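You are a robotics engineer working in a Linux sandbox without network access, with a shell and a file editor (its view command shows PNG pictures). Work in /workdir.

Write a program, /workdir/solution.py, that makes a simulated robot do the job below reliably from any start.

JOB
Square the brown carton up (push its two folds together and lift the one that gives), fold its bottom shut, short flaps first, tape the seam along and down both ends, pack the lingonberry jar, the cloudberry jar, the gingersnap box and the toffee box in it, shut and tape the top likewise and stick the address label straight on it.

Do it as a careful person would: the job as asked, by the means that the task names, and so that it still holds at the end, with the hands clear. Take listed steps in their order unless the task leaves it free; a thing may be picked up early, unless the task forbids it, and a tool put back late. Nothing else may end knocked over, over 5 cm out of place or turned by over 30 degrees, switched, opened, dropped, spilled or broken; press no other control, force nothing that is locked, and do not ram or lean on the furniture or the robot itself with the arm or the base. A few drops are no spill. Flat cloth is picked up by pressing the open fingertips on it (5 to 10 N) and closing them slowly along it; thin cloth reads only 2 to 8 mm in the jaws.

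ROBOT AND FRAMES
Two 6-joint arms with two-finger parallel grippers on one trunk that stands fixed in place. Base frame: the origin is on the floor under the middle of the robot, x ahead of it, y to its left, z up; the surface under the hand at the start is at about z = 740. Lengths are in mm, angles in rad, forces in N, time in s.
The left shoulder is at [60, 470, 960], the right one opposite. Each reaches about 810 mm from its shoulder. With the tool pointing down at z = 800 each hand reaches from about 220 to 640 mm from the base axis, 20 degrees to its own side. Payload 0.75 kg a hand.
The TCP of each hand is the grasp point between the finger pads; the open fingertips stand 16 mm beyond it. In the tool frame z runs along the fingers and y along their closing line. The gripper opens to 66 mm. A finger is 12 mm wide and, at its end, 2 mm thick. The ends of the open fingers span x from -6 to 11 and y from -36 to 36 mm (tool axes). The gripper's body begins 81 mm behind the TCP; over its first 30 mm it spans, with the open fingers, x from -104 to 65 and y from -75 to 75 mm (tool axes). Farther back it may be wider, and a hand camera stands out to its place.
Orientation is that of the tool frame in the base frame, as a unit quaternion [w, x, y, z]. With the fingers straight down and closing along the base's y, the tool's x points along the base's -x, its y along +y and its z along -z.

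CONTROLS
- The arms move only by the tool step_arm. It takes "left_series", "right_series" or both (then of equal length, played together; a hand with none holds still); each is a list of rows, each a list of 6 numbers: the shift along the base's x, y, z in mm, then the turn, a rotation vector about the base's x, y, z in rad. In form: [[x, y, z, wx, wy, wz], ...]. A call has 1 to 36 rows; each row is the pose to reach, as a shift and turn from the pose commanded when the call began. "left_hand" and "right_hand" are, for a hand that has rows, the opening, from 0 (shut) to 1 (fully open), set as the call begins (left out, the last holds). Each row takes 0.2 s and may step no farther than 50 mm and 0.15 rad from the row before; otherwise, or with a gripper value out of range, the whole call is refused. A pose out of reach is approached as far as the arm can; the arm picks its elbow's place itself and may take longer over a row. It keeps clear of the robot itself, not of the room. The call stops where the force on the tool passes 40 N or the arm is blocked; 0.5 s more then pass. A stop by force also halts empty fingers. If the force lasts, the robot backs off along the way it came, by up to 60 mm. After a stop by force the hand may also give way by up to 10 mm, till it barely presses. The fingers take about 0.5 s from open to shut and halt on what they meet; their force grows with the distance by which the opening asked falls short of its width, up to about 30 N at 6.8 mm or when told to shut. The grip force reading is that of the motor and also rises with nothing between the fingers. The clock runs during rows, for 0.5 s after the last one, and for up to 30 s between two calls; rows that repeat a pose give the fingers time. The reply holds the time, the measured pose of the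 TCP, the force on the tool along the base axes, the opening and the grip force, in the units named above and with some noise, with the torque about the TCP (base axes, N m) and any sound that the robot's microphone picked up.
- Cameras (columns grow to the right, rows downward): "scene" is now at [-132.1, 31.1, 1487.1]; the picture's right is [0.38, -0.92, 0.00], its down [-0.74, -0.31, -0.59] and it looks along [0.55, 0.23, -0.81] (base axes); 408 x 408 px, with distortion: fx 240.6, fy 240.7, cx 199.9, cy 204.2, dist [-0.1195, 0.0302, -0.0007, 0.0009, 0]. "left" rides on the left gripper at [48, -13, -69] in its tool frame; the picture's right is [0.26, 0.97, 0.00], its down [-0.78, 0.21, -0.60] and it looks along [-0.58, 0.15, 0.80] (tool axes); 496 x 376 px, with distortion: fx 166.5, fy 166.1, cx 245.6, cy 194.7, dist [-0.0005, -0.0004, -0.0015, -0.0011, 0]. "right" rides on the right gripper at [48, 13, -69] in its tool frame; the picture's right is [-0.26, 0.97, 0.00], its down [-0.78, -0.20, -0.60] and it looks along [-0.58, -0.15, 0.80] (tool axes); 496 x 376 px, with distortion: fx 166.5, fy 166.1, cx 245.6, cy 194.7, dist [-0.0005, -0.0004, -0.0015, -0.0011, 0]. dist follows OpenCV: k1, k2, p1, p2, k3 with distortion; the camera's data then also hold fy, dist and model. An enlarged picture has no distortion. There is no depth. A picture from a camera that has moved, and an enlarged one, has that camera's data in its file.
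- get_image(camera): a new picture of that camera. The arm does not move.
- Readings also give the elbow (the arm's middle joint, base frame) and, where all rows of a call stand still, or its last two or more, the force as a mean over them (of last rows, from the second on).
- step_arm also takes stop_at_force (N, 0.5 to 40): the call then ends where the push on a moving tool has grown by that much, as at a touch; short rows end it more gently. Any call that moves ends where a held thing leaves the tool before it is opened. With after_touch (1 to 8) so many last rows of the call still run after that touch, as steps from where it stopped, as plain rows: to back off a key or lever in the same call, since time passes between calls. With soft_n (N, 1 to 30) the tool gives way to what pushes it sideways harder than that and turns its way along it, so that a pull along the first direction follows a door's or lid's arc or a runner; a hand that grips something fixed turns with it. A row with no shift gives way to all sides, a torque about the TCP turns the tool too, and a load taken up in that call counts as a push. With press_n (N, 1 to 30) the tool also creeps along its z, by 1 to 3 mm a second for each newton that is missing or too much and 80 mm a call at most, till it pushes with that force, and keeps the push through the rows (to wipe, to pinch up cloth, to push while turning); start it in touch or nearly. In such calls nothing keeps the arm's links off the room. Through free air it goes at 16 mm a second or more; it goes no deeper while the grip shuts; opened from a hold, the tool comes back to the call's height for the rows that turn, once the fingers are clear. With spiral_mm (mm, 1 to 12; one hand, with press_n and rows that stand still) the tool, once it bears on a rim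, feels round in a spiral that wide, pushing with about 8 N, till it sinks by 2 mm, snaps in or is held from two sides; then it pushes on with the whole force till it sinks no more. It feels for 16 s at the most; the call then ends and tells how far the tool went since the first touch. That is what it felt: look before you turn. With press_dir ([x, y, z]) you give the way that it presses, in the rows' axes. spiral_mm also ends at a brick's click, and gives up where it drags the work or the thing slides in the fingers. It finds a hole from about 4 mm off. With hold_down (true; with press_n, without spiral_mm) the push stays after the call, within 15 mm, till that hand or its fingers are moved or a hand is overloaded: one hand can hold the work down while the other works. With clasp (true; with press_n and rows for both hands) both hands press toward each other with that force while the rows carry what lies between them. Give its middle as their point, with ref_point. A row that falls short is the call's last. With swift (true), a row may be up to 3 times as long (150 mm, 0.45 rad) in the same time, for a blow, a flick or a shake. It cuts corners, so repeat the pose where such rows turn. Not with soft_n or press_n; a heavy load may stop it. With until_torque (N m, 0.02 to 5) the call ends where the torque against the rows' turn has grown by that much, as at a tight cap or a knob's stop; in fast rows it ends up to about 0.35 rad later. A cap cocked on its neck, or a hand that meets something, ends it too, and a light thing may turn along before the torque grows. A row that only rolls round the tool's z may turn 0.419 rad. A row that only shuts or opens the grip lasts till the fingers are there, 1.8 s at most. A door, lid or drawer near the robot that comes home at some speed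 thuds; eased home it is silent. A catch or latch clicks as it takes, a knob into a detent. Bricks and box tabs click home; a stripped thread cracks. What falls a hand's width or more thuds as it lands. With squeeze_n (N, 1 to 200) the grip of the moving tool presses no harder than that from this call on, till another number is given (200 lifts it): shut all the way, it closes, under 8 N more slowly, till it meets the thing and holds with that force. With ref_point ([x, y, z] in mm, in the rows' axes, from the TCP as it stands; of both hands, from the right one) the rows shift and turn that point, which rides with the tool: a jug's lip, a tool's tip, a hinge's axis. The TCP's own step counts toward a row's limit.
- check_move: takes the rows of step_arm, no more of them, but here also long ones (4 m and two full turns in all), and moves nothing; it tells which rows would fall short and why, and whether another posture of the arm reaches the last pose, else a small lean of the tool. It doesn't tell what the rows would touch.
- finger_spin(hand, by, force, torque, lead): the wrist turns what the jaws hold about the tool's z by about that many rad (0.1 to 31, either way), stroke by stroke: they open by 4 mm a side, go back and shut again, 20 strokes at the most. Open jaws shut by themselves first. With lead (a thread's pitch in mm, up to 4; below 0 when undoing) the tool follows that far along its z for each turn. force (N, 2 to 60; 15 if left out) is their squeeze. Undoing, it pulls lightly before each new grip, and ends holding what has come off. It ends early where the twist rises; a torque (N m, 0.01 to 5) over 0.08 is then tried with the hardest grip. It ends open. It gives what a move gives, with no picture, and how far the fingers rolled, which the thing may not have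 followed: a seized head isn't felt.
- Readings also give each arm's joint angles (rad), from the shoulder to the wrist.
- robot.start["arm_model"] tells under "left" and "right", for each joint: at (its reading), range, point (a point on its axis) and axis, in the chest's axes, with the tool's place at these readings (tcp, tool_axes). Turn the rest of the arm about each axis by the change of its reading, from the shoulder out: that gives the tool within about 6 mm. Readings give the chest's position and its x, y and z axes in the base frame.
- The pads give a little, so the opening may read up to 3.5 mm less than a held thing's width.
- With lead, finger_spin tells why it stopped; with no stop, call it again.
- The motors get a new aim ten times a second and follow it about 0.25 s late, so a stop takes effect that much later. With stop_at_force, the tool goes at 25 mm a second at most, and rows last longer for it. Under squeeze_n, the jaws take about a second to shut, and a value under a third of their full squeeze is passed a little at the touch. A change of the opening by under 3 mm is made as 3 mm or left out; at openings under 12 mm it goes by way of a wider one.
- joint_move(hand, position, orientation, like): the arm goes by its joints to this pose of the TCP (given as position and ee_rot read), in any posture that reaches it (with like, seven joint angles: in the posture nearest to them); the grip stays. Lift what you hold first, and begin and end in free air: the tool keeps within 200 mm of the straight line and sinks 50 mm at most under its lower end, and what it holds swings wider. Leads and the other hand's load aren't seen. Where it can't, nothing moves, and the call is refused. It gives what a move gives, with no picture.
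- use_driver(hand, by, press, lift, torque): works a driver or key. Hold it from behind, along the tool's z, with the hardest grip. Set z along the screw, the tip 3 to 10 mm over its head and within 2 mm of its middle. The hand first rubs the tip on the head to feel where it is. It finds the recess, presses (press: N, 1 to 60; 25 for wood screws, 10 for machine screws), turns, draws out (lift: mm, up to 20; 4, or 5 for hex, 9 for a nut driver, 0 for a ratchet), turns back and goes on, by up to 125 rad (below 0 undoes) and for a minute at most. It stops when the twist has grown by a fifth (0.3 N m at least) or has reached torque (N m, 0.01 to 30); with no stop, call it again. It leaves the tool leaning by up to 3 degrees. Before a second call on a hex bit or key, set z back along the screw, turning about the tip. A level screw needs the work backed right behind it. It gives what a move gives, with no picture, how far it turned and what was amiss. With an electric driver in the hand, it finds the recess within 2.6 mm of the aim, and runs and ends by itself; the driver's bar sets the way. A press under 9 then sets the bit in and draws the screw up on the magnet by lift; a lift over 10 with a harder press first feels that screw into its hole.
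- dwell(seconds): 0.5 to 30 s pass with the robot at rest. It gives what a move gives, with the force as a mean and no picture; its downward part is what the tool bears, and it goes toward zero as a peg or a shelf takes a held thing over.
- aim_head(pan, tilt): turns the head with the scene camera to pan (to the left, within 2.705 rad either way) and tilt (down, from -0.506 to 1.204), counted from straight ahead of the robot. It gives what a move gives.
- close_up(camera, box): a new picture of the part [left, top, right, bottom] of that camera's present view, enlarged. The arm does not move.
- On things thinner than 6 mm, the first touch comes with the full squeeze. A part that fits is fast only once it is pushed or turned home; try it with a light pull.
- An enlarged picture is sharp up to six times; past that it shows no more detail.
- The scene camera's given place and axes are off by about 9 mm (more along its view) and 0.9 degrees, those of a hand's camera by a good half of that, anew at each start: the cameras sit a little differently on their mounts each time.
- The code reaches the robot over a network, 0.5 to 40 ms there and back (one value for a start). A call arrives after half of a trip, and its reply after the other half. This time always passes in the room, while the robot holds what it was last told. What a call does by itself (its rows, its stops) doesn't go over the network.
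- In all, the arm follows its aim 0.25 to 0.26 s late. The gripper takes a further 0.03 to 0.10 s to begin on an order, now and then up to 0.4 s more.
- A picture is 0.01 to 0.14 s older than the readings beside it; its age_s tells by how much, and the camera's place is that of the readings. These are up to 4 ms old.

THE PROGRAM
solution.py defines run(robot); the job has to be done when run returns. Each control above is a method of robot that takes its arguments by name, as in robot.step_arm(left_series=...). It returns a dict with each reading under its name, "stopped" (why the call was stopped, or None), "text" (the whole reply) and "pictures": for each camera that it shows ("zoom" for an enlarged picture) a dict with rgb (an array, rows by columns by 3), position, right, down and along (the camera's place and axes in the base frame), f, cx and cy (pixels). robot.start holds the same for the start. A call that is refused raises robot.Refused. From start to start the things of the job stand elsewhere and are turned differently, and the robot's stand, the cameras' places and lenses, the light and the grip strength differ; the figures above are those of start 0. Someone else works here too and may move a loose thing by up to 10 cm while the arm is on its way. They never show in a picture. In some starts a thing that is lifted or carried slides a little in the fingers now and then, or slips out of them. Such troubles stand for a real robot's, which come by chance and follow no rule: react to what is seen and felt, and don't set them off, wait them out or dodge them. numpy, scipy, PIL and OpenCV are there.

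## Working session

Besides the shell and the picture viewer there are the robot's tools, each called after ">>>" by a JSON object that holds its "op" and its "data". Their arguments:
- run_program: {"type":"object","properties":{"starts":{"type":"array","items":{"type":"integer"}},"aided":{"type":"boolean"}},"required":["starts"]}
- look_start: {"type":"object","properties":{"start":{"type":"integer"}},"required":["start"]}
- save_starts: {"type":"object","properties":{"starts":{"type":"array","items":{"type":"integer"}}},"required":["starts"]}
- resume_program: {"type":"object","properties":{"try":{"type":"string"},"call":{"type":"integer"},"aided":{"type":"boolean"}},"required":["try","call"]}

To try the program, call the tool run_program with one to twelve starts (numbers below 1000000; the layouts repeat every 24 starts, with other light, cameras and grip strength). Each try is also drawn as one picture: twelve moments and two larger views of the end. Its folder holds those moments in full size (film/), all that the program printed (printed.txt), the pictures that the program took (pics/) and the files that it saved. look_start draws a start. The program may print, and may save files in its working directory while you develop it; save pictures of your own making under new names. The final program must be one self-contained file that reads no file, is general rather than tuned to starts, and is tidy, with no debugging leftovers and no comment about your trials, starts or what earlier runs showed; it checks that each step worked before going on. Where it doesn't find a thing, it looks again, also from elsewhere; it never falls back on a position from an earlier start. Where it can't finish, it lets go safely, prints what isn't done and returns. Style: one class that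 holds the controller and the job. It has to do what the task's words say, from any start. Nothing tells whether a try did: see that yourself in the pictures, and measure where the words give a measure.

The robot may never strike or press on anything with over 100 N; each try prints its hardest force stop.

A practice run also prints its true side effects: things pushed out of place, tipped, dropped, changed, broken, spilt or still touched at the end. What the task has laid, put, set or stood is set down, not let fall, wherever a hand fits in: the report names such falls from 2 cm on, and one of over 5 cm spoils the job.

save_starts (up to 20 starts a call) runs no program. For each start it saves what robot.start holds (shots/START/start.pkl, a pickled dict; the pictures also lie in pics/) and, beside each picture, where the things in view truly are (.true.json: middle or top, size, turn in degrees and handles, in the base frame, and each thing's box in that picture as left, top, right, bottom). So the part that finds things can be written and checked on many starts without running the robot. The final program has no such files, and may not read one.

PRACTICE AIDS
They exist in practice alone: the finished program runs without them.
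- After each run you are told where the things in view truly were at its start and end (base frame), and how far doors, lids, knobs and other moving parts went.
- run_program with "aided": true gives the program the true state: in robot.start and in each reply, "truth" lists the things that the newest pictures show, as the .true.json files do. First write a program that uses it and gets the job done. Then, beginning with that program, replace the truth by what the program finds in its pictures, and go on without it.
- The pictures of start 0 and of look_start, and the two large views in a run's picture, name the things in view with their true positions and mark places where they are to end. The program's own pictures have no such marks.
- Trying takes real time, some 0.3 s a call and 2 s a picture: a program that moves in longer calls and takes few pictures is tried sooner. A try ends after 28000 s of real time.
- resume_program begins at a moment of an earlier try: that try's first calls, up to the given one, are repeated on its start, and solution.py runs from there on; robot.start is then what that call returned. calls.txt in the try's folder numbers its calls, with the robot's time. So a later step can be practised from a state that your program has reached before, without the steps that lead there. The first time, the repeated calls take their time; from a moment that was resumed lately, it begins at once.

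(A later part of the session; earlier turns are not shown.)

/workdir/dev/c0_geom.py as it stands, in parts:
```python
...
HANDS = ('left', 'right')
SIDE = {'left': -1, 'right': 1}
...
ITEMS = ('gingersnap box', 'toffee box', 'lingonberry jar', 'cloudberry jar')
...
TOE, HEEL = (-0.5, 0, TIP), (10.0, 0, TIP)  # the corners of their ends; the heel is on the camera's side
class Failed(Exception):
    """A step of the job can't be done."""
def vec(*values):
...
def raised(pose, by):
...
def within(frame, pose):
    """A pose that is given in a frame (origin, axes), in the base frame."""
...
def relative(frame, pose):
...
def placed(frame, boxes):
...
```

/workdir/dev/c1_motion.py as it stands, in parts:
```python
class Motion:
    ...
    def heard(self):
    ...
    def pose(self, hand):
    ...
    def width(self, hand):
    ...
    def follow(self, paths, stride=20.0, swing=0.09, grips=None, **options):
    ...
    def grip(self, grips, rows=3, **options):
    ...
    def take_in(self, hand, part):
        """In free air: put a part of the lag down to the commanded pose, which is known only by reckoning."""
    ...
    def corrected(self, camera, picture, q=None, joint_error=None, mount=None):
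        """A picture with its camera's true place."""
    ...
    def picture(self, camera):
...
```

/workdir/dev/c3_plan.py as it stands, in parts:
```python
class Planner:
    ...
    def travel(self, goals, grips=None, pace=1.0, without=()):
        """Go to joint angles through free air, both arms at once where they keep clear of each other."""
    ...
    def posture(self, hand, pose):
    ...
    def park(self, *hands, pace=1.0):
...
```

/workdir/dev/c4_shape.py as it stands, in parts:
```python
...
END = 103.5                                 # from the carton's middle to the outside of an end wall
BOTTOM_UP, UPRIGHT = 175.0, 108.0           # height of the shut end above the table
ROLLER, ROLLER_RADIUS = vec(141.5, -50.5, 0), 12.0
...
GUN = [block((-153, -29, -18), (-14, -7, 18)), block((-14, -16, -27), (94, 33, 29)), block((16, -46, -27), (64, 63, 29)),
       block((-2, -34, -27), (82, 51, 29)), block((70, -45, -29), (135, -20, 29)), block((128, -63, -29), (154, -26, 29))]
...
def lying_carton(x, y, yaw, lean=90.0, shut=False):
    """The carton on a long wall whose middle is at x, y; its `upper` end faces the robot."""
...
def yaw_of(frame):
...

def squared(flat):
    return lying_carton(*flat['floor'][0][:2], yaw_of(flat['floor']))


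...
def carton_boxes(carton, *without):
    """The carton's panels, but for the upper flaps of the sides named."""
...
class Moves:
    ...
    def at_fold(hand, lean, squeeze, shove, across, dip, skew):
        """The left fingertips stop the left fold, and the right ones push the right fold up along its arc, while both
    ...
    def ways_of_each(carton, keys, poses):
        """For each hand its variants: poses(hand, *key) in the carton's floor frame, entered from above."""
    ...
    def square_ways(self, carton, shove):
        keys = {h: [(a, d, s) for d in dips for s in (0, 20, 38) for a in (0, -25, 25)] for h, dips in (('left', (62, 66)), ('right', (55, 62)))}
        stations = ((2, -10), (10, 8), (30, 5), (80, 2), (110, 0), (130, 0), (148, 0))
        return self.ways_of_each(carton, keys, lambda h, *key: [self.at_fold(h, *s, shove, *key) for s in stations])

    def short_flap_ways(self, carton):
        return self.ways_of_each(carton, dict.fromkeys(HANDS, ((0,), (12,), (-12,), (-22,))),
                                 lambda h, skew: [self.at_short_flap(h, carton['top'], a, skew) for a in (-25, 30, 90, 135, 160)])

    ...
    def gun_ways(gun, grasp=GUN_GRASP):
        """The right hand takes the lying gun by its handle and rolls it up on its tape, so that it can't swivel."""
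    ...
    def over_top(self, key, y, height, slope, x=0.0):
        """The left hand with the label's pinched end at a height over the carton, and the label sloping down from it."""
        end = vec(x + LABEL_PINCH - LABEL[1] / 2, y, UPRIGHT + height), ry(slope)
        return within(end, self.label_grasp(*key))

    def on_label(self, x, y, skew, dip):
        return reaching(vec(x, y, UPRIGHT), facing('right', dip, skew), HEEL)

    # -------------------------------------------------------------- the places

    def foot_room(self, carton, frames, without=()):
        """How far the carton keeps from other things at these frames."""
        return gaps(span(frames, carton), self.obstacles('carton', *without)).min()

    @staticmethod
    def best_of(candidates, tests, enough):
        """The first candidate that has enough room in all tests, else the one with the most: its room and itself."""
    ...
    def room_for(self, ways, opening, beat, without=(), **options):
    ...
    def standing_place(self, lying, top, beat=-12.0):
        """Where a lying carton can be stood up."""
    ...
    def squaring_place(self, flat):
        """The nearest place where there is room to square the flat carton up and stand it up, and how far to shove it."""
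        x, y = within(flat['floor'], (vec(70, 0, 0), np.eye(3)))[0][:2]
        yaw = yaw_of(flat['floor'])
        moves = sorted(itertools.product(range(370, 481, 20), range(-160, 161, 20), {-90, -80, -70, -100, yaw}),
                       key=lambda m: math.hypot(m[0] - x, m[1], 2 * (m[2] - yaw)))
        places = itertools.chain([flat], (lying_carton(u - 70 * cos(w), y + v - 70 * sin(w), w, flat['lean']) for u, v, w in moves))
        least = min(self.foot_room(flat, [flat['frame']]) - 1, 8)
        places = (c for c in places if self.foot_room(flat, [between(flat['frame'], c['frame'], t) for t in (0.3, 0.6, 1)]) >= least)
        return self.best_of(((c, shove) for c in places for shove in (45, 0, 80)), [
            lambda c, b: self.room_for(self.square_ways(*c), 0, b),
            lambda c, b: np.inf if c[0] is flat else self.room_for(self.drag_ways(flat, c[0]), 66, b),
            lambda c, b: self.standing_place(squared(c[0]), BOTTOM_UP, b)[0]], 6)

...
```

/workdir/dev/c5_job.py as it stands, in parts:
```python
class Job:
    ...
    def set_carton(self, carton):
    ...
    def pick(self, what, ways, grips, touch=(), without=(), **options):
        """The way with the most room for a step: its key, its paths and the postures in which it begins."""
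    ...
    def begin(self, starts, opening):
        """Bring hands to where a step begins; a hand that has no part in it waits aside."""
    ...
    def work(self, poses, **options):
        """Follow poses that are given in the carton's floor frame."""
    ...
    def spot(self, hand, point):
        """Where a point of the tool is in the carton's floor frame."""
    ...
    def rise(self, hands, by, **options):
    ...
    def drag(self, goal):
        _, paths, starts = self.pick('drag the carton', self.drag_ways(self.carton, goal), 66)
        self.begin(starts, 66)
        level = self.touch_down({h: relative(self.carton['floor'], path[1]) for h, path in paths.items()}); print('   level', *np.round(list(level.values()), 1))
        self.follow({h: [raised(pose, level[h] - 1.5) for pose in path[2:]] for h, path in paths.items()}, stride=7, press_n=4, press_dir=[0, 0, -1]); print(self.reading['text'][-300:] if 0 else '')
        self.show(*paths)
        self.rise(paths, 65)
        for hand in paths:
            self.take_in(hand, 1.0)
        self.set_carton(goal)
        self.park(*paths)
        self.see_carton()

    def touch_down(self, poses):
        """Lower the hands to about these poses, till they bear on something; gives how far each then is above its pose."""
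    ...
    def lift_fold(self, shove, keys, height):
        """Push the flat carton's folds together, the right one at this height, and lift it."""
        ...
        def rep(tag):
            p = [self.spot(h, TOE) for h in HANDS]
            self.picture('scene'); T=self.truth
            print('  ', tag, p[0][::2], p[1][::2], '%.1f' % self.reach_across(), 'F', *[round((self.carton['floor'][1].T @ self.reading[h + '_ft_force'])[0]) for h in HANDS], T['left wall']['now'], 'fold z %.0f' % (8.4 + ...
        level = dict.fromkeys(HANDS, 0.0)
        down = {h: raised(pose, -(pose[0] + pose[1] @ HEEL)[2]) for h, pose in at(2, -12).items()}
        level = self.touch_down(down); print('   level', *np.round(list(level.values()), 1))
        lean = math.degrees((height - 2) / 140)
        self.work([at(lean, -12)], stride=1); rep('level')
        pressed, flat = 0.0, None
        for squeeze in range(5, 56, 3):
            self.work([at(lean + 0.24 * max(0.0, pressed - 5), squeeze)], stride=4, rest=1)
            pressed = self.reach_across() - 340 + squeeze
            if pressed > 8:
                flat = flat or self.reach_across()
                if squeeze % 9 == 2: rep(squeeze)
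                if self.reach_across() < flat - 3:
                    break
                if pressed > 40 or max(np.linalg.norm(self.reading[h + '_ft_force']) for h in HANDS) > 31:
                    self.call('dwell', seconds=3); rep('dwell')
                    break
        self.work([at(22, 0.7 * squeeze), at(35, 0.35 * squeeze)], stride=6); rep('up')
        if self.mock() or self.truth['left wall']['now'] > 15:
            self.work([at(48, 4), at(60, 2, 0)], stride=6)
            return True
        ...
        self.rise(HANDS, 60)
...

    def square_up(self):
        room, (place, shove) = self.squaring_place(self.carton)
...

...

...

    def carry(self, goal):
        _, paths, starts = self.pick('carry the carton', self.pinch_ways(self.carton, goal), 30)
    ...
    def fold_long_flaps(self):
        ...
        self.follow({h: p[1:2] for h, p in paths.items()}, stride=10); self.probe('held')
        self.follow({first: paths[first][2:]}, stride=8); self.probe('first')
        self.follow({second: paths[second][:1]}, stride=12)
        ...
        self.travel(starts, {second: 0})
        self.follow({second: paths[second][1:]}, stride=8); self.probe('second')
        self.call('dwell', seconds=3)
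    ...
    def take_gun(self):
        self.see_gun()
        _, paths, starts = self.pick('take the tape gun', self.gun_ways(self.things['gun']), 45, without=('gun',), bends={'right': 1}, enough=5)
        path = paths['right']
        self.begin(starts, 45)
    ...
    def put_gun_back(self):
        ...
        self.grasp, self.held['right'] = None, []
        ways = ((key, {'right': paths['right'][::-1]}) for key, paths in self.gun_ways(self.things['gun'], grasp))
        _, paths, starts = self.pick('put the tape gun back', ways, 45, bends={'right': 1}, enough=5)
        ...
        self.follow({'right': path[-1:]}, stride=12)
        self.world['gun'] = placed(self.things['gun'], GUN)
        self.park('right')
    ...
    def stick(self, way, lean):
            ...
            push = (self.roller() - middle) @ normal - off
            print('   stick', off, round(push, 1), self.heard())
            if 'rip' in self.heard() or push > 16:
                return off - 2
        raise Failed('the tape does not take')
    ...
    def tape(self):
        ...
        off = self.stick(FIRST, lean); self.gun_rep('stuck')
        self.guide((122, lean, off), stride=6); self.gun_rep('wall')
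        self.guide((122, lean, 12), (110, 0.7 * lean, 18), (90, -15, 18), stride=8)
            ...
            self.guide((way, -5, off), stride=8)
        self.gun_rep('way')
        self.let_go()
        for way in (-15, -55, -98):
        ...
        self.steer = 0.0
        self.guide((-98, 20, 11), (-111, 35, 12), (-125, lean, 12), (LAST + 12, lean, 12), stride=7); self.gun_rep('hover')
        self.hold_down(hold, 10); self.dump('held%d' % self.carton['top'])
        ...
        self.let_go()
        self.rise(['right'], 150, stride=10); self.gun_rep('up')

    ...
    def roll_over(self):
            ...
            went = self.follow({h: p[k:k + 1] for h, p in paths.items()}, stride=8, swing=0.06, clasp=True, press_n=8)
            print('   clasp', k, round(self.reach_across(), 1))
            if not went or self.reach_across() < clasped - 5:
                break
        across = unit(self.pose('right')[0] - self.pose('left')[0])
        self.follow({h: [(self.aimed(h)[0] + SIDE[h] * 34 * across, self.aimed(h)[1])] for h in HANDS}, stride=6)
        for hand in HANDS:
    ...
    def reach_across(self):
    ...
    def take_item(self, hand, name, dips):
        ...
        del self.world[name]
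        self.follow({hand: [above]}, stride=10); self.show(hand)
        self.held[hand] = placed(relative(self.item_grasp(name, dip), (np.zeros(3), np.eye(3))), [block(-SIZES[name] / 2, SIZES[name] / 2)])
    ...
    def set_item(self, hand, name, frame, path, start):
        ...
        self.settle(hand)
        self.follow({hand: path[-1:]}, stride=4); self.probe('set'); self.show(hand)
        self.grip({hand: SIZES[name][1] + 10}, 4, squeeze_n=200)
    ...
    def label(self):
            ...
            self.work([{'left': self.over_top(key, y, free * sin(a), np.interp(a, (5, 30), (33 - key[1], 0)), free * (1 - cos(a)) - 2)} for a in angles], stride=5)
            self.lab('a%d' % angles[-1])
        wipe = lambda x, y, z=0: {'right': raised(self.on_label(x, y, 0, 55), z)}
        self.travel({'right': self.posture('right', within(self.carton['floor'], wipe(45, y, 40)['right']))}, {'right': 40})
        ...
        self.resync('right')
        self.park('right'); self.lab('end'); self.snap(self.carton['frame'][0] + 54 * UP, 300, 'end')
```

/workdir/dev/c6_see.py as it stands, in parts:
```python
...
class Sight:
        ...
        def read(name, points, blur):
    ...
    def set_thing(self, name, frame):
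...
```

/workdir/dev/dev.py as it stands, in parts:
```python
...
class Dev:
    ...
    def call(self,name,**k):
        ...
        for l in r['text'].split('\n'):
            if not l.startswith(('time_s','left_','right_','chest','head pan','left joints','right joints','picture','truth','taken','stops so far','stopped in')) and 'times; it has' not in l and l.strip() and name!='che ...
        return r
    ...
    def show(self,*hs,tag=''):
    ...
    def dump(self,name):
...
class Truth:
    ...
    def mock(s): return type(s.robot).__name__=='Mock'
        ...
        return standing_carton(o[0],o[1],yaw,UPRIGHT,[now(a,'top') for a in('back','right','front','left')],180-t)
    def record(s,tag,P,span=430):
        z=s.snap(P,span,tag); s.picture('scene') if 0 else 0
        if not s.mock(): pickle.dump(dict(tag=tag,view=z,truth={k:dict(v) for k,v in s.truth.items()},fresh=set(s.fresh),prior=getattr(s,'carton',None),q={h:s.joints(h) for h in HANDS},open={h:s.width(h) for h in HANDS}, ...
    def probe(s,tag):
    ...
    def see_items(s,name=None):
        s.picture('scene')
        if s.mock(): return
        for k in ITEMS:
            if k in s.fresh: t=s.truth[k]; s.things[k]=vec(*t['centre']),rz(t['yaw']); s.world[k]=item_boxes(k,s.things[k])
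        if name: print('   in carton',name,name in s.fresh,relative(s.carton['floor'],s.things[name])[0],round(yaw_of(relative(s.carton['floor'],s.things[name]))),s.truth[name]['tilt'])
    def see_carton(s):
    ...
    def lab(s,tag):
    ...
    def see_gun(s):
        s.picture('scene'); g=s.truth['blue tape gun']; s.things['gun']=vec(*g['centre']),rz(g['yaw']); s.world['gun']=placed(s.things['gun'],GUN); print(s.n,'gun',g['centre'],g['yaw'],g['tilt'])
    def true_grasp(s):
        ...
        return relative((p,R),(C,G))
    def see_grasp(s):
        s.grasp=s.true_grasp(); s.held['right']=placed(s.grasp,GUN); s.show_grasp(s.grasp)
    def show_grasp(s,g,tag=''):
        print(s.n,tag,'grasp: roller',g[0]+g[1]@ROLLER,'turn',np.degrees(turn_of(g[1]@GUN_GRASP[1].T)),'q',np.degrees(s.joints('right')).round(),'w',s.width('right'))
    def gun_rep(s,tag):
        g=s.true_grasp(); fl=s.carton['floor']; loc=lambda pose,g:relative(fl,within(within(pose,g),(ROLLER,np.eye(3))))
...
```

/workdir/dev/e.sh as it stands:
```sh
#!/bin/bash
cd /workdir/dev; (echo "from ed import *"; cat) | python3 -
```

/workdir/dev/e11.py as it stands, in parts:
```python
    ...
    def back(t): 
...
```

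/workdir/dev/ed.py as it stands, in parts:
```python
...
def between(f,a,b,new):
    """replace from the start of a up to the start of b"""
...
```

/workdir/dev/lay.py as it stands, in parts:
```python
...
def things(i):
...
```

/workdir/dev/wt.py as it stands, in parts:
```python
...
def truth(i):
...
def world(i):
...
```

View /workdir/pics/m.png

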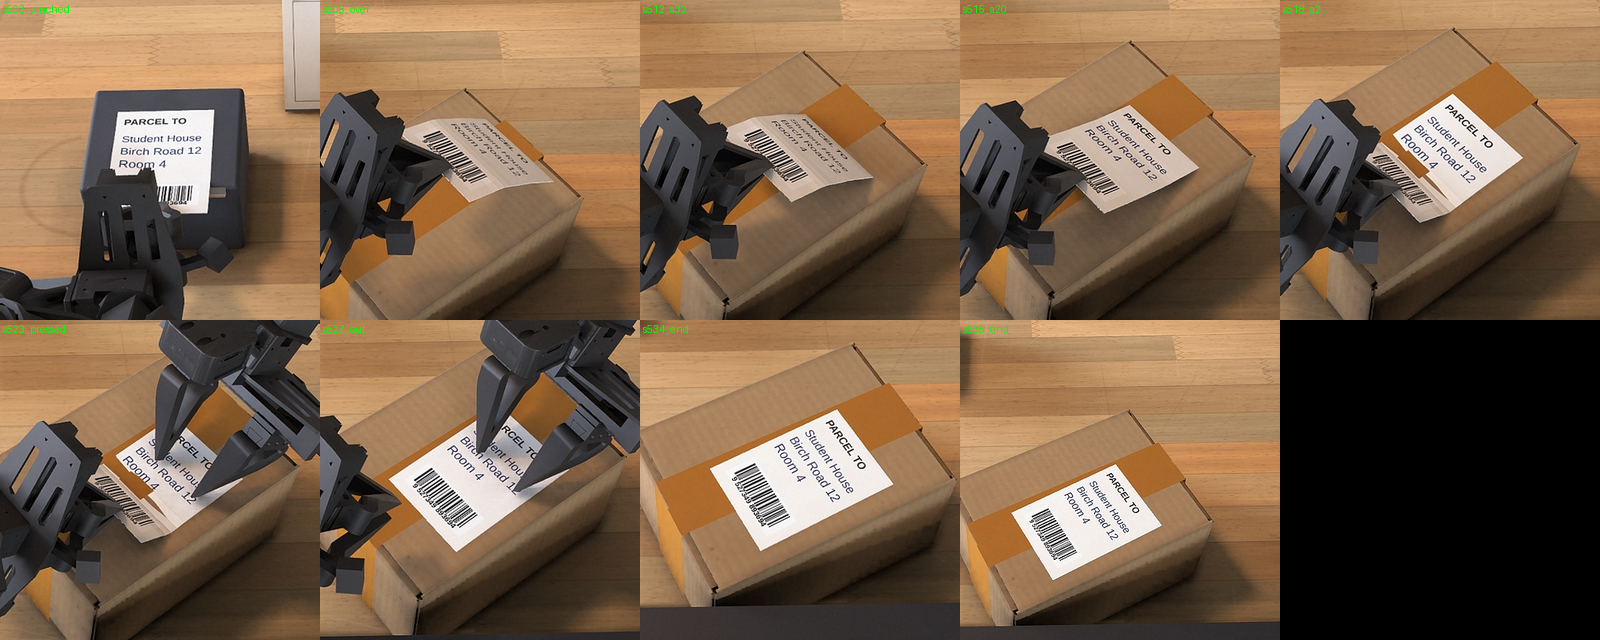

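```bash
cd /workdir/dev; ./e.sh <<'EOF'
sub('c4_shape.py',"BOTTOM_UP, UPRIGHT = 175.0, 108.0 ","BOTTOM_UP, UPRIGHT = 175.0, 105.5 ")
between('c4_shape.py',"        stations = ((2, -10)","    def short_flap_ways",'''        stations = [(carton['lean'], -14)] + [s for s in ((10, 8), (30, 5), (80, 2), (110, 0), (130, 0), (146, 0)) if s[0] > carton['lean']]
        return self.ways_of_each(carton, keys, lambda h, *key: [self.at_fold(h, *s, shove, *key) for s in stations])

''')
sub('c4_shape.py',"self.standing_place(squared(c[0]), BOTTOM_UP, b)[0]], 6)","self.standing_place(squared(*c), BOTTOM_UP, b)[0]], 6)")
sub('c4_shape.py','''def squared(flat):
    return lying_carton(*flat['floor'][0][:2], yaw_of(flat['floor']))''','''def squared(flat, shove):
    return lying_carton(*(flat['floor'][0] + shove * flat['floor'][1][:, 0])[:2], yaw_of(flat['floor']))''')
between('c5_job.py',"    def square_up(self):","    def carry(self",'''    def make_room(self):
        """Drag the flat carton to where it can be squared up; gives how far to shove it then."""
        room, found = self.squaring_place(self.carton)
        if found is None:
            raise Failed('there is no room to square the carton up')
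        place, shove = found
        print('squaring place', round(room), place['floor'][0], yaw_of(place['floor']), shove)
        for _ in range(3):
            if place is self.carton or self.room_for(self.square_ways(self.carton, shove), 0, -np.inf) > min(room - 3, 5):
                break
            self.drag(place)
        return shove

    def square_up(self):
        for height in (6.5, 7.5, 5.5, 6.5, 8.5):
            shove = self.make_room() if self.carton['lean'] < 12 else 0
            keys, paths, starts = self.pick('square the carton up', self.square_ways(self.carton, shove), 0)
            self.begin(starts, 0)
            if self.carton['lean'] >= 12:
                self.touch_down({'left': raised(relative(self.carton['floor'], paths['left'][1]), -1)})
                self.follow({'right': paths['right'][1:2]})
                self.bend_over(shove, keys, self.carton['lean'])
            elif self.lift_fold(shove, keys, height):
                self.bend_over(shove, keys, 60)
            self.park(*HANDS)
            self.see_carton()
            if self.carton['lean'] > 74:
                return
        raise Failed('the carton does not stay square')

    def bend_over(self, shove, keys, lean):
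        """Take the carton well past square, so that it is about square when it has sprung back."""
        def at(*leans):
            return [{h: self.at_fold(h, a, 2 * (a < 85), shove, *keys[h]) for h in HANDS} for a in leans]

        self.work(at(*[a for a in (20, 35, 48, 60, 70, 80, 88, 95, 102, 110, 120) if a > min(lean, 119)]), stride=6)
        for lean in (130, 138, 146):
            went = self.work(at(lean), stride=6)
            if not went or max(np.linalg.norm(self.reading[h + '_ft_force']) for h in HANDS) > 31:
                break
        self.probe('over'); print('   over', lean, *[np.round(self.reading[h + '_ft_force']) for h in HANDS])
        self.work(at(lean - 12, 110, 100, 89), stride=8)
        self.work([{h: (p + vec(SIDE[h] * 14, 0, 6), r) for h, (p, r) in at(88)[0].items()}])
        self.set_carton(squared(self.carton, shove))

''')
sub('c5_job.py',"press_n=4, press_dir=[0, 0, -1]); print(self.reading['text'][-300:] if 0 else '')\n        self.show(*paths)","press_n=8, press_dir=[0, 0, -1])")
sub('c5_job.py',"                if squeeze % 9 == 2: rep(squeeze)\n","")
sub('c5_job.py',"self.work([at(lean, -12)], stride=1); rep('level')","self.work([at(lean, -12)], stride=1)")
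sub('c5_job.py',"stride=6); rep('up')","stride=6); rep('up'); self.record('up', self.carton['frame'][0])")
sub('c5_job.py',"self.gun_ways(self.things['gun'], grasp))","self.gun_ways(self.gun_home, grasp))")
sub('c5_job.py',"        self.see_gun()\n        _, paths, starts = self.pick('take","        self.see_gun()\n        self.gun_home = getattr(self, 'gun_home', self.things['gun'])\n        _, paths, starts = self.pick('take")
sub('c5_job.py',"self.world['gun'] = placed(self.things['gun'], GUN)","self.set_thing('gun', self.gun_home)")
between('c5_job.py',"        wipe = lambda x, y, z=0","self.lab('end')",'''        skew, dip = self.pick('wipe the label', self.wipe_ways(y), 44, carton_boxes(self.carton))[0]

        def on(x, z=0.0):
            return {'right': raised(self.on_label(x, y, skew, dip), z)}

        self.travel({'right': self.posture('right', within(self.carton['floor'], on(30, 40)['right']))}, {'right': 44})
        self.work([on(30, 2), on(30, -7)], stride=6)
        self.grip({'left': 13})
        self.work([{'left': self.over_top(key, y, *s)} for s in ((3, 33 - key[1], -28), (12, 33 - key[1], -76), (-40, 33 - key[1], -76), (-40, 33 - key[1], -63))], stride=5)
        self.lab('out')
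        for opening in (44, 6):
            self.work([on(self.spot('right', HEEL)[0], 22), on(50, 22)], grips={'right': opening})
            self.work([on(50, 1)], stride=6)
            self.work([on(50, -2), on(-52, -2)], stride=6, press_n=5, press_dir=[0, 0, -1])
            self.rise(['right'], 25)
            self.take_in('right', 1.0)
        self.work([{'left': self.over_top(key, y, -30, 33 - key[1], -85)}])
        self.park(*HANDS); ''')
sub('c4_shape.py',"    # -------------------------------------------------------------- the places",'''    def wipe_ways(self, y):
        for dip, skew in itertools.product((55, 65, 45), (0, 12, -12)):
            yield (skew, dip), {'right': [within(self.carton['floor'], self.on_label(x, y, skew, dip)) for x in (50, -52)]}

    # -------------------------------------------------------------- the places''')
sub('c5_job.py',"            self.lab('a%d' % angles[-1])\n","")
sub('c5_job.py',"self.follow({hand: [above]}, stride=10); self.show(hand)","self.follow({hand: [above]}, stride=10); print('   w', self.width(hand))")
sub('c5_job.py',"; self.probe('set'); self.show(hand)","")
s=open('c5_job.py').read()
for a in ("self.gun_rep('wall')","self.gun_rep('hover')","self.gun_rep('up')","self.probe('second')","self.probe('first')"): s=s.replace("; "+a,"")
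s=s.replace("        self.gun_rep('way')\n","").replace("            print('   stick', off, round(push, 1), self.heard())\n","").replace("                return off - 2","                print('   stick', off, round(push, 1), self.heard())\n                return off - 2").replace("            print('   clasp', k, round(self.reach_across(), 1))\n","")
s=s.replace("                break\n        across = unit","                print('   clasp lost', k)\n                break\n        across = unit")
open('c5_job.py','w').write(s)
sub('dev.py',"and 'times; it has' not in l","and 'heard: rip' not in l and 'times; it has' not in l")
sub('dev.py',"    def see_grasp(s):\n        s.grasp=s.true_grasp();","""    def see_grasp(s):
        g=s.true_grasp()
        if not s.mock():
            v=s.corrected('right',s.picture('right')); s.record('grasp',within(s.pose('right'),g)[0],400,hand=v,true=g); s.picture('scene')
        s.grasp=g;""")
sub('dev.py',"def record(s,tag,P,span=430):","def record(s,tag,P,span=430,**more):")
sub('dev.py',"pickle.dump(dict(tag=tag,view=z,","pickle.dump(dict(tag=tag,view=z,**more,things=dict(s.things),held=dict(s.held),wood=s.wood,")
sub('dev.py',"s.picture('scene'); g=s.truth['blue tape gun']; s.things","s.picture('scene'); g=s.truth['blue tape gun']; s.record('gun',vec(*g['centre'])); s.things")
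sub('dev.py',"        if s.mock(): return\n        for k in ITEMS:","        if s.mock(): return\n        fr=set(s.fresh); s.record('items',s.things[name or ITEMS[0]][0],300); s.fresh=fr\n        for k in ITEMS:")
EOF
./go.sh f1.py 8 cal label; python3 mock.py 8 v | grep -v "lag\|stick\|^[0-9]\|saved\|==" | tail -12
```

```text
take cloudberry jar right 85 8
   w 0.0
fold the short flaps {'left': (0,), 'right': (0,)} -2
fold a long flap ('left', -1, 12, 50) 16
fold the other long flap (-12, 50) -1
take the tape gun (6, -1) 7
tape the right end (-45, (-12, 0, 0, 45)) 23
last end 11.968002972683472 48 (10, 35, -30, 65)
put the tape gun back (6, -1) 7
take the label (-30, 20, -90) 21
wipe the label (0, 55) 34
 mock ok, 874 s
```

```bash
cd /workdir/dev; ls -la; wc -c c*.py dev.py f1.py; cat go.sh; cat f1.py
```

```text
total 19768
drwxr-xr-x 3 agent agent    4096 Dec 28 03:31 .
drwxr-xr-x 8 agent agent    4096 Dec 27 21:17 ..
-rw-r--r-- 1 agent agent  189666 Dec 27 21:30 007_start20.pkl
-rw-r--r-- 1 agent agent  160902 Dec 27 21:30 007_start8.pkl
-rw-r--r-- 1 agent agent    2709 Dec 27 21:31 a.txt
-rw-r--r-- 1 agent agent    2719 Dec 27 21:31 b.txt
-rw-r--r-- 1 agent agent    9989 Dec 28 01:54 c0_geom.py
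-rw-r--r-- 1 agent agent    9760 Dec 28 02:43 c1_motion.py
-rw-r--r-- 1 agent agent    9534 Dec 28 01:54 c2_cal.py
-rw-r--r-- 1 agent agent   13185 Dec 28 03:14 c3_plan.py
-rw-r--r-- 1 agent agent   27118 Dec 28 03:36 c4_shape.py
-rw-r--r-- 1 agent agent   21671 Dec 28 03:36 c5_job.py
-rw-r--r-- 1 agent agent   13475 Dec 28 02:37 c6_see.py
-rw-r--r-- 1 agent agent    3372 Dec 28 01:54 cal.py
-rw-r--r-- 1 agent agent 1017244 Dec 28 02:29 cal125.pkl
-rw-r--r-- 1 agent agent 2515692 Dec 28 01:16 cal8.pkl
-rw-r--r-- 1 agent agent   14637 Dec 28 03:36 dev.py
-rw-r--r-- 1 agent agent  504921 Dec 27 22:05 drag16.pkl
-rw-r--r-- 1 agent agent 2515663 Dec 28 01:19 drag55.pkl
-rwxr-xr-x 1 agent agent      72 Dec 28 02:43 e.sh
-rw-r--r-- 1 agent agent    1338 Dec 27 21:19 e1.py
-rw-r--r-- 1 agent agent    1643 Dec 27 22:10 e10.py
-rw-r--r-- 1 agent agent    1769 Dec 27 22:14 e11.py
-rw-r--r-- 1 agent agent     747 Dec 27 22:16 e12.py
-rw-r--r-- 1 agent agent    1274 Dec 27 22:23 e13.py
-rw-r--r-- 1 agent agent    1478 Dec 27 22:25 e14.py
-rw-r--r-- 1 agent agent    1322 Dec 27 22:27 e15.py
-rw-r--r-- 1 agent agent    1482 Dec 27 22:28 e16.py
-rw-r--r-- 1 agent agent    1084 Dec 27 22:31 e17.py
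-rw-r--r-- 1 agent agent    1207 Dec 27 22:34 e18.py
-rw-r--r-- 1 agent agent    2596 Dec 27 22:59 e19.py
-rw-r--r-- 1 agent agent    1376 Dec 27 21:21 e2.py
-rw-r--r-- 1 agent agent    1190 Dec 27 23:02 e20.py
-rw-r--r-- 1 agent agent    1278 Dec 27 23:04 e21.py
-rw-r--r-- 1 agent agent    1555 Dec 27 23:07 e22.py
-rw-r--r-- 1 agent agent    2399 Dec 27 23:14 e23.py
-rw-r--r-- 1 agent agent    1242 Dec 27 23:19 e24.py
-rw-r--r-- 1 agent agent     770 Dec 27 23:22 e25.py
-rw-r--r-- 1 agent agent    1934 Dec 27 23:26 e26.py
-rw-r--r-- 1 agent agent    1285 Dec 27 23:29 e27.py
-rw-r--r-- 1 agent agent    1830 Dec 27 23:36 e28.py
-rw-r--r-- 1 agent agent     978 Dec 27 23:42 e29.py
-rw-r--r-- 1 agent agent    1108 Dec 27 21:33 e3.py
-rw-r--r-- 1 agent agent    1596 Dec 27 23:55 e30.py
-rw-r--r-- 1 agent agent    1949 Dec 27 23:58 e31.py
-rw-r--r-- 1 agent agent     386 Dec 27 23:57 e32.py
-rw-r--r-- 1 agent agent     652 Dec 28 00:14 e33.py
-rw-r--r-- 1 agent agent    2859 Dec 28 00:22 e34.py
-rw-r--r-- 1 agent agent    1128 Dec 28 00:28 e35.py
-rw-r--r-- 1 agent agent     423 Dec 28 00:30 e36.py
-rw-r--r-- 1 agent agent     551 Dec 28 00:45 e37.py
-rw-r--r-- 1 agent agent     899 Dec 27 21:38 e4.py
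-rw-r--r-- 1 agent agent    1713 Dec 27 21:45 e5.py
-rw-r--r-- 1 agent agent    1663 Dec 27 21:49 e7.py
-rw-r--r-- 1 agent agent     968 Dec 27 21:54 e8.py
-rw-r--r-- 1 agent agent    2085 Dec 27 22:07 e9.py
-rw-r--r-- 1 agent agent     323 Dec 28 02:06 ed.py
-rw-r--r-- 1 agent agent     676 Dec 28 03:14 f1.py
-rw-r--r-- 1 agent agent 1017136 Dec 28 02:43 f125.pkl
-rw-r--r-- 1 agent agent    1415 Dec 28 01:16 f2.py
-rw-r--r-- 1 agent agent    1868 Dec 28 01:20 f3.py
-rw-r--r-- 1 agent agent    1491 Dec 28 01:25 f4.py
-rw-r--r-- 1 agent agent    1191 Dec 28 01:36 f5.py
-rw-r--r-- 1 agent agent     791 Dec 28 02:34 f6.py
-rw-r--r-- 1 agent agent    2993 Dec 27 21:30 fit.py
-rw-r--r-- 1 agent agent  512487 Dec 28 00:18 folded49.pkl
-rw-r--r-- 1 agent agent     768 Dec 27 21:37 fr.py
-rw-r--r-- 1 agent agent    1230 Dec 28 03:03 g1.py
-rw-r--r-- 1 agent agent     920 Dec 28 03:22 g2.py
-rwxr-xr-x 1 agent agent     171 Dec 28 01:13 go.sh
-rw-r--r-- 1 agent agent  505374 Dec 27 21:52 grip13.pkl
-rw-r--r-- 1 agent agent  505932 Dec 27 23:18 hold36.pkl
-rw-r--r-- 1 agent agent  506106 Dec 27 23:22 hover37.pkl
-rw-r--r-- 1 agent agent    1731 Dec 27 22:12 lay.py
-rw-r--r-- 1 agent agent     289 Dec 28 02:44 ld.py
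-rwxr-xr-x 1 agent agent     210 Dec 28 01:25 lg.sh
-rw-r--r-- 1 agent agent    5872 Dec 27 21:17 lib.py
-rw-r--r-- 1 agent agent  518595 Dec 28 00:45 mid52.pkl
-rwxr-xr-x 1 agent agent     973 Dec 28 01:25 mk.py
-rwxr-xr-x 1 agent agent     100 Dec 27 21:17 mk.sh
-rwxr-xr-x 1 agent agent    3052 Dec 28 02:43 mock.py
-rw-r--r-- 1 agent agent    1265 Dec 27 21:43 mont.py
drwxr-xr-x 2 agent agent    4096 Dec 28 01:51 old
-rw-r--r-- 1 agent agent     475 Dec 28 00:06 p1.py
-rw-r--r-- 1 agent agent     703 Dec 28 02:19 p10.py
-rw-r--r-- 1 agent agent     517 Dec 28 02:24 p11.py
-rw-r--r-- 1 agent agent 1017774 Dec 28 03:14 p125.pkl
-rw-r--r-- 1 agent agent     652 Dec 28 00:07 p2.py
-rw-r--r-- 1 agent agent    1255 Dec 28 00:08 p3.py
-rw-r--r-- 1 agent agent    1123 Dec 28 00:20 p4.py
-rw-r--r-- 1 agent agent     780 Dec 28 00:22 p5.py
-rw-r--r-- 1 agent agent    1987 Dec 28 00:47 p6.py
-rw-r--r-- 1 agent agent     805 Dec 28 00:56 p7.py
-rw-r--r-- 1 agent agent     708 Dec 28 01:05 p8.py
-rw-r--r-- 1 agent agent    1037 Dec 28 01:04 p9.py
-rw-r--r-- 1 agent agent     884 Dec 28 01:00 plot.py
-rw-r--r-- 1 agent agent  506854 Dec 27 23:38 pre41.pkl
-rwxr-xr-x 1 agent agent     144 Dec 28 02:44 py
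-rw-r--r-- 1 agent agent     456 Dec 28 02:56 q1.py
-rw-r--r-- 1 agent agent     861 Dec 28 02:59 q2.py
-rw-r--r-- 1 agent agent  514906 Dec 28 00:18 ready49.pkl
-rw-r--r-- 1 agent agent 1017144 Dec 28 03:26 s125.pkl
-rw-r--r-- 1 agent agent  505906 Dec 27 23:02 sf32.pkl
-rw-r--r-- 1 agent agent  505940 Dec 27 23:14 sf35.pkl
-rwxr-xr-x 1 agent agent     133 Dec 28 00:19 sn.sh
-rw-r--r-- 1 agent agent  505806 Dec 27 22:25 sq24.pkl
-rw-r--r-- 1 agent agent    1121 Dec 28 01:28 st.py
-rw-r--r-- 1 agent agent    1051 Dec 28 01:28 st2.py
-rw-r--r-- 1 agent agent    2302 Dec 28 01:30 st3.py
-rw-r--r-- 1 agent agent  505825 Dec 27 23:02 st32.pkl
-rw-r--r-- 1 agent agent    2509 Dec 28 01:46 st4.py
-rw-r--r-- 1 agent agent    3484 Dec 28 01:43 st5.py
-rw-r--r-- 1 agent agent    3344 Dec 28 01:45 st6.py
-rw-r--r-- 1 agent agent    2517 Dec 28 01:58 st7.py
-rw-r--r-- 1 agent agent    1398 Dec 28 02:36 st8.py
-rw-r--r-- 1 agent agent     741 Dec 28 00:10 sv.py
-rw-r--r-- 1 agent agent     867 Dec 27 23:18 t1.py
-rw-r--r-- 1 agent agent 1017966 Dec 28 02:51 t125.pkl
-rw-r--r-- 1 agent agent     756 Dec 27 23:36 t2.py
-rw-r--r-- 1 agent agent 1018012 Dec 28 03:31 t2125.pkl
-rw-r--r-- 1 agent agent     662 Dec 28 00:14 t3.py
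-rw-r--r-- 1 agent agent     635 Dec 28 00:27 t4.py
-rw-r--r-- 1 agent agent  505302 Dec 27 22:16 t80.pkl
-rw-r--r-- 1 agent agent  506145 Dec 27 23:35 taped40.pkl
-rw-r--r-- 1 agent agent     832 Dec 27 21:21 tools.py
-rw-r--r-- 1 agent agent  506106 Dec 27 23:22 top37.pkl
-rw-r--r-- 1 agent agent    1722 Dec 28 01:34 tp.py
-rw-r--r-- 1 agent agent     810 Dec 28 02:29 tr.py
-rw-r--r-- 1 agent agent    1006 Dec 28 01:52 v1.py
-rw-r--r-- 1 agent agent    1258 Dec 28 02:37 v2.py
-rw-r--r-- 1 agent agent  505965 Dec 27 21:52 vert13.pkl
-rw-r--r-- 1 agent agent   21099 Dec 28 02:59 wp.pkl
-rw-r--r-- 1 agent agent    3361 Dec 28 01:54 wt.py
-rw-r--r-- 1 agent agent    2940 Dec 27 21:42 xv.py
  9989 c0_geom.py
  9760 c1_motion.py
  9534 c2_cal.py
 13185 c3_plan.py
 27118 c4_shape.py
 21671 c5_job.py
 13475 c6_see.py
  3372 cal.py
 14637 dev.py
   676 f1.py
123417 total
#!/bin/bash
# go.sh exp.py layout from to [state]
(echo "LAYOUT=$2; FROM='$3'; TO='$4'"; cat /workdir/dev/$1) > /tmp/exp.py; cd /workdir/dev; python3 mk.py /tmp/exp.py $5
def run(robot):
    b=B(robot)
    if not STATE:
        if b.mock(): b.overview=b.picture('scene'); b.true_world(layout_of(b))
        else: b.get_ready(); b.set_gauge()
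        b.see_carton(); b.dump('cal')
    steps=[('cal',lambda:0),('sq',b.square_up),('st',lambda:b.stand_up(BOTTOM_UP)),('bot',b.fold_flaps),('tape',b.tape_end),('roll',b.roll_over),('up',lambda:b.stand_up(UPRIGHT)),('splay',b.splay),('pack',b.pack),('top',b.fold_flaps),('tape2',b.tape_end),('label',b.label)]
    names=[n for n,_ in steps]
    for n,f in steps[names.index(FROM):names.index(TO)+1]:
        t=time.process_time(); f(); b.dump(n); print('== %s done, cpu %.0f'%(n,time.process_time()-t))
```

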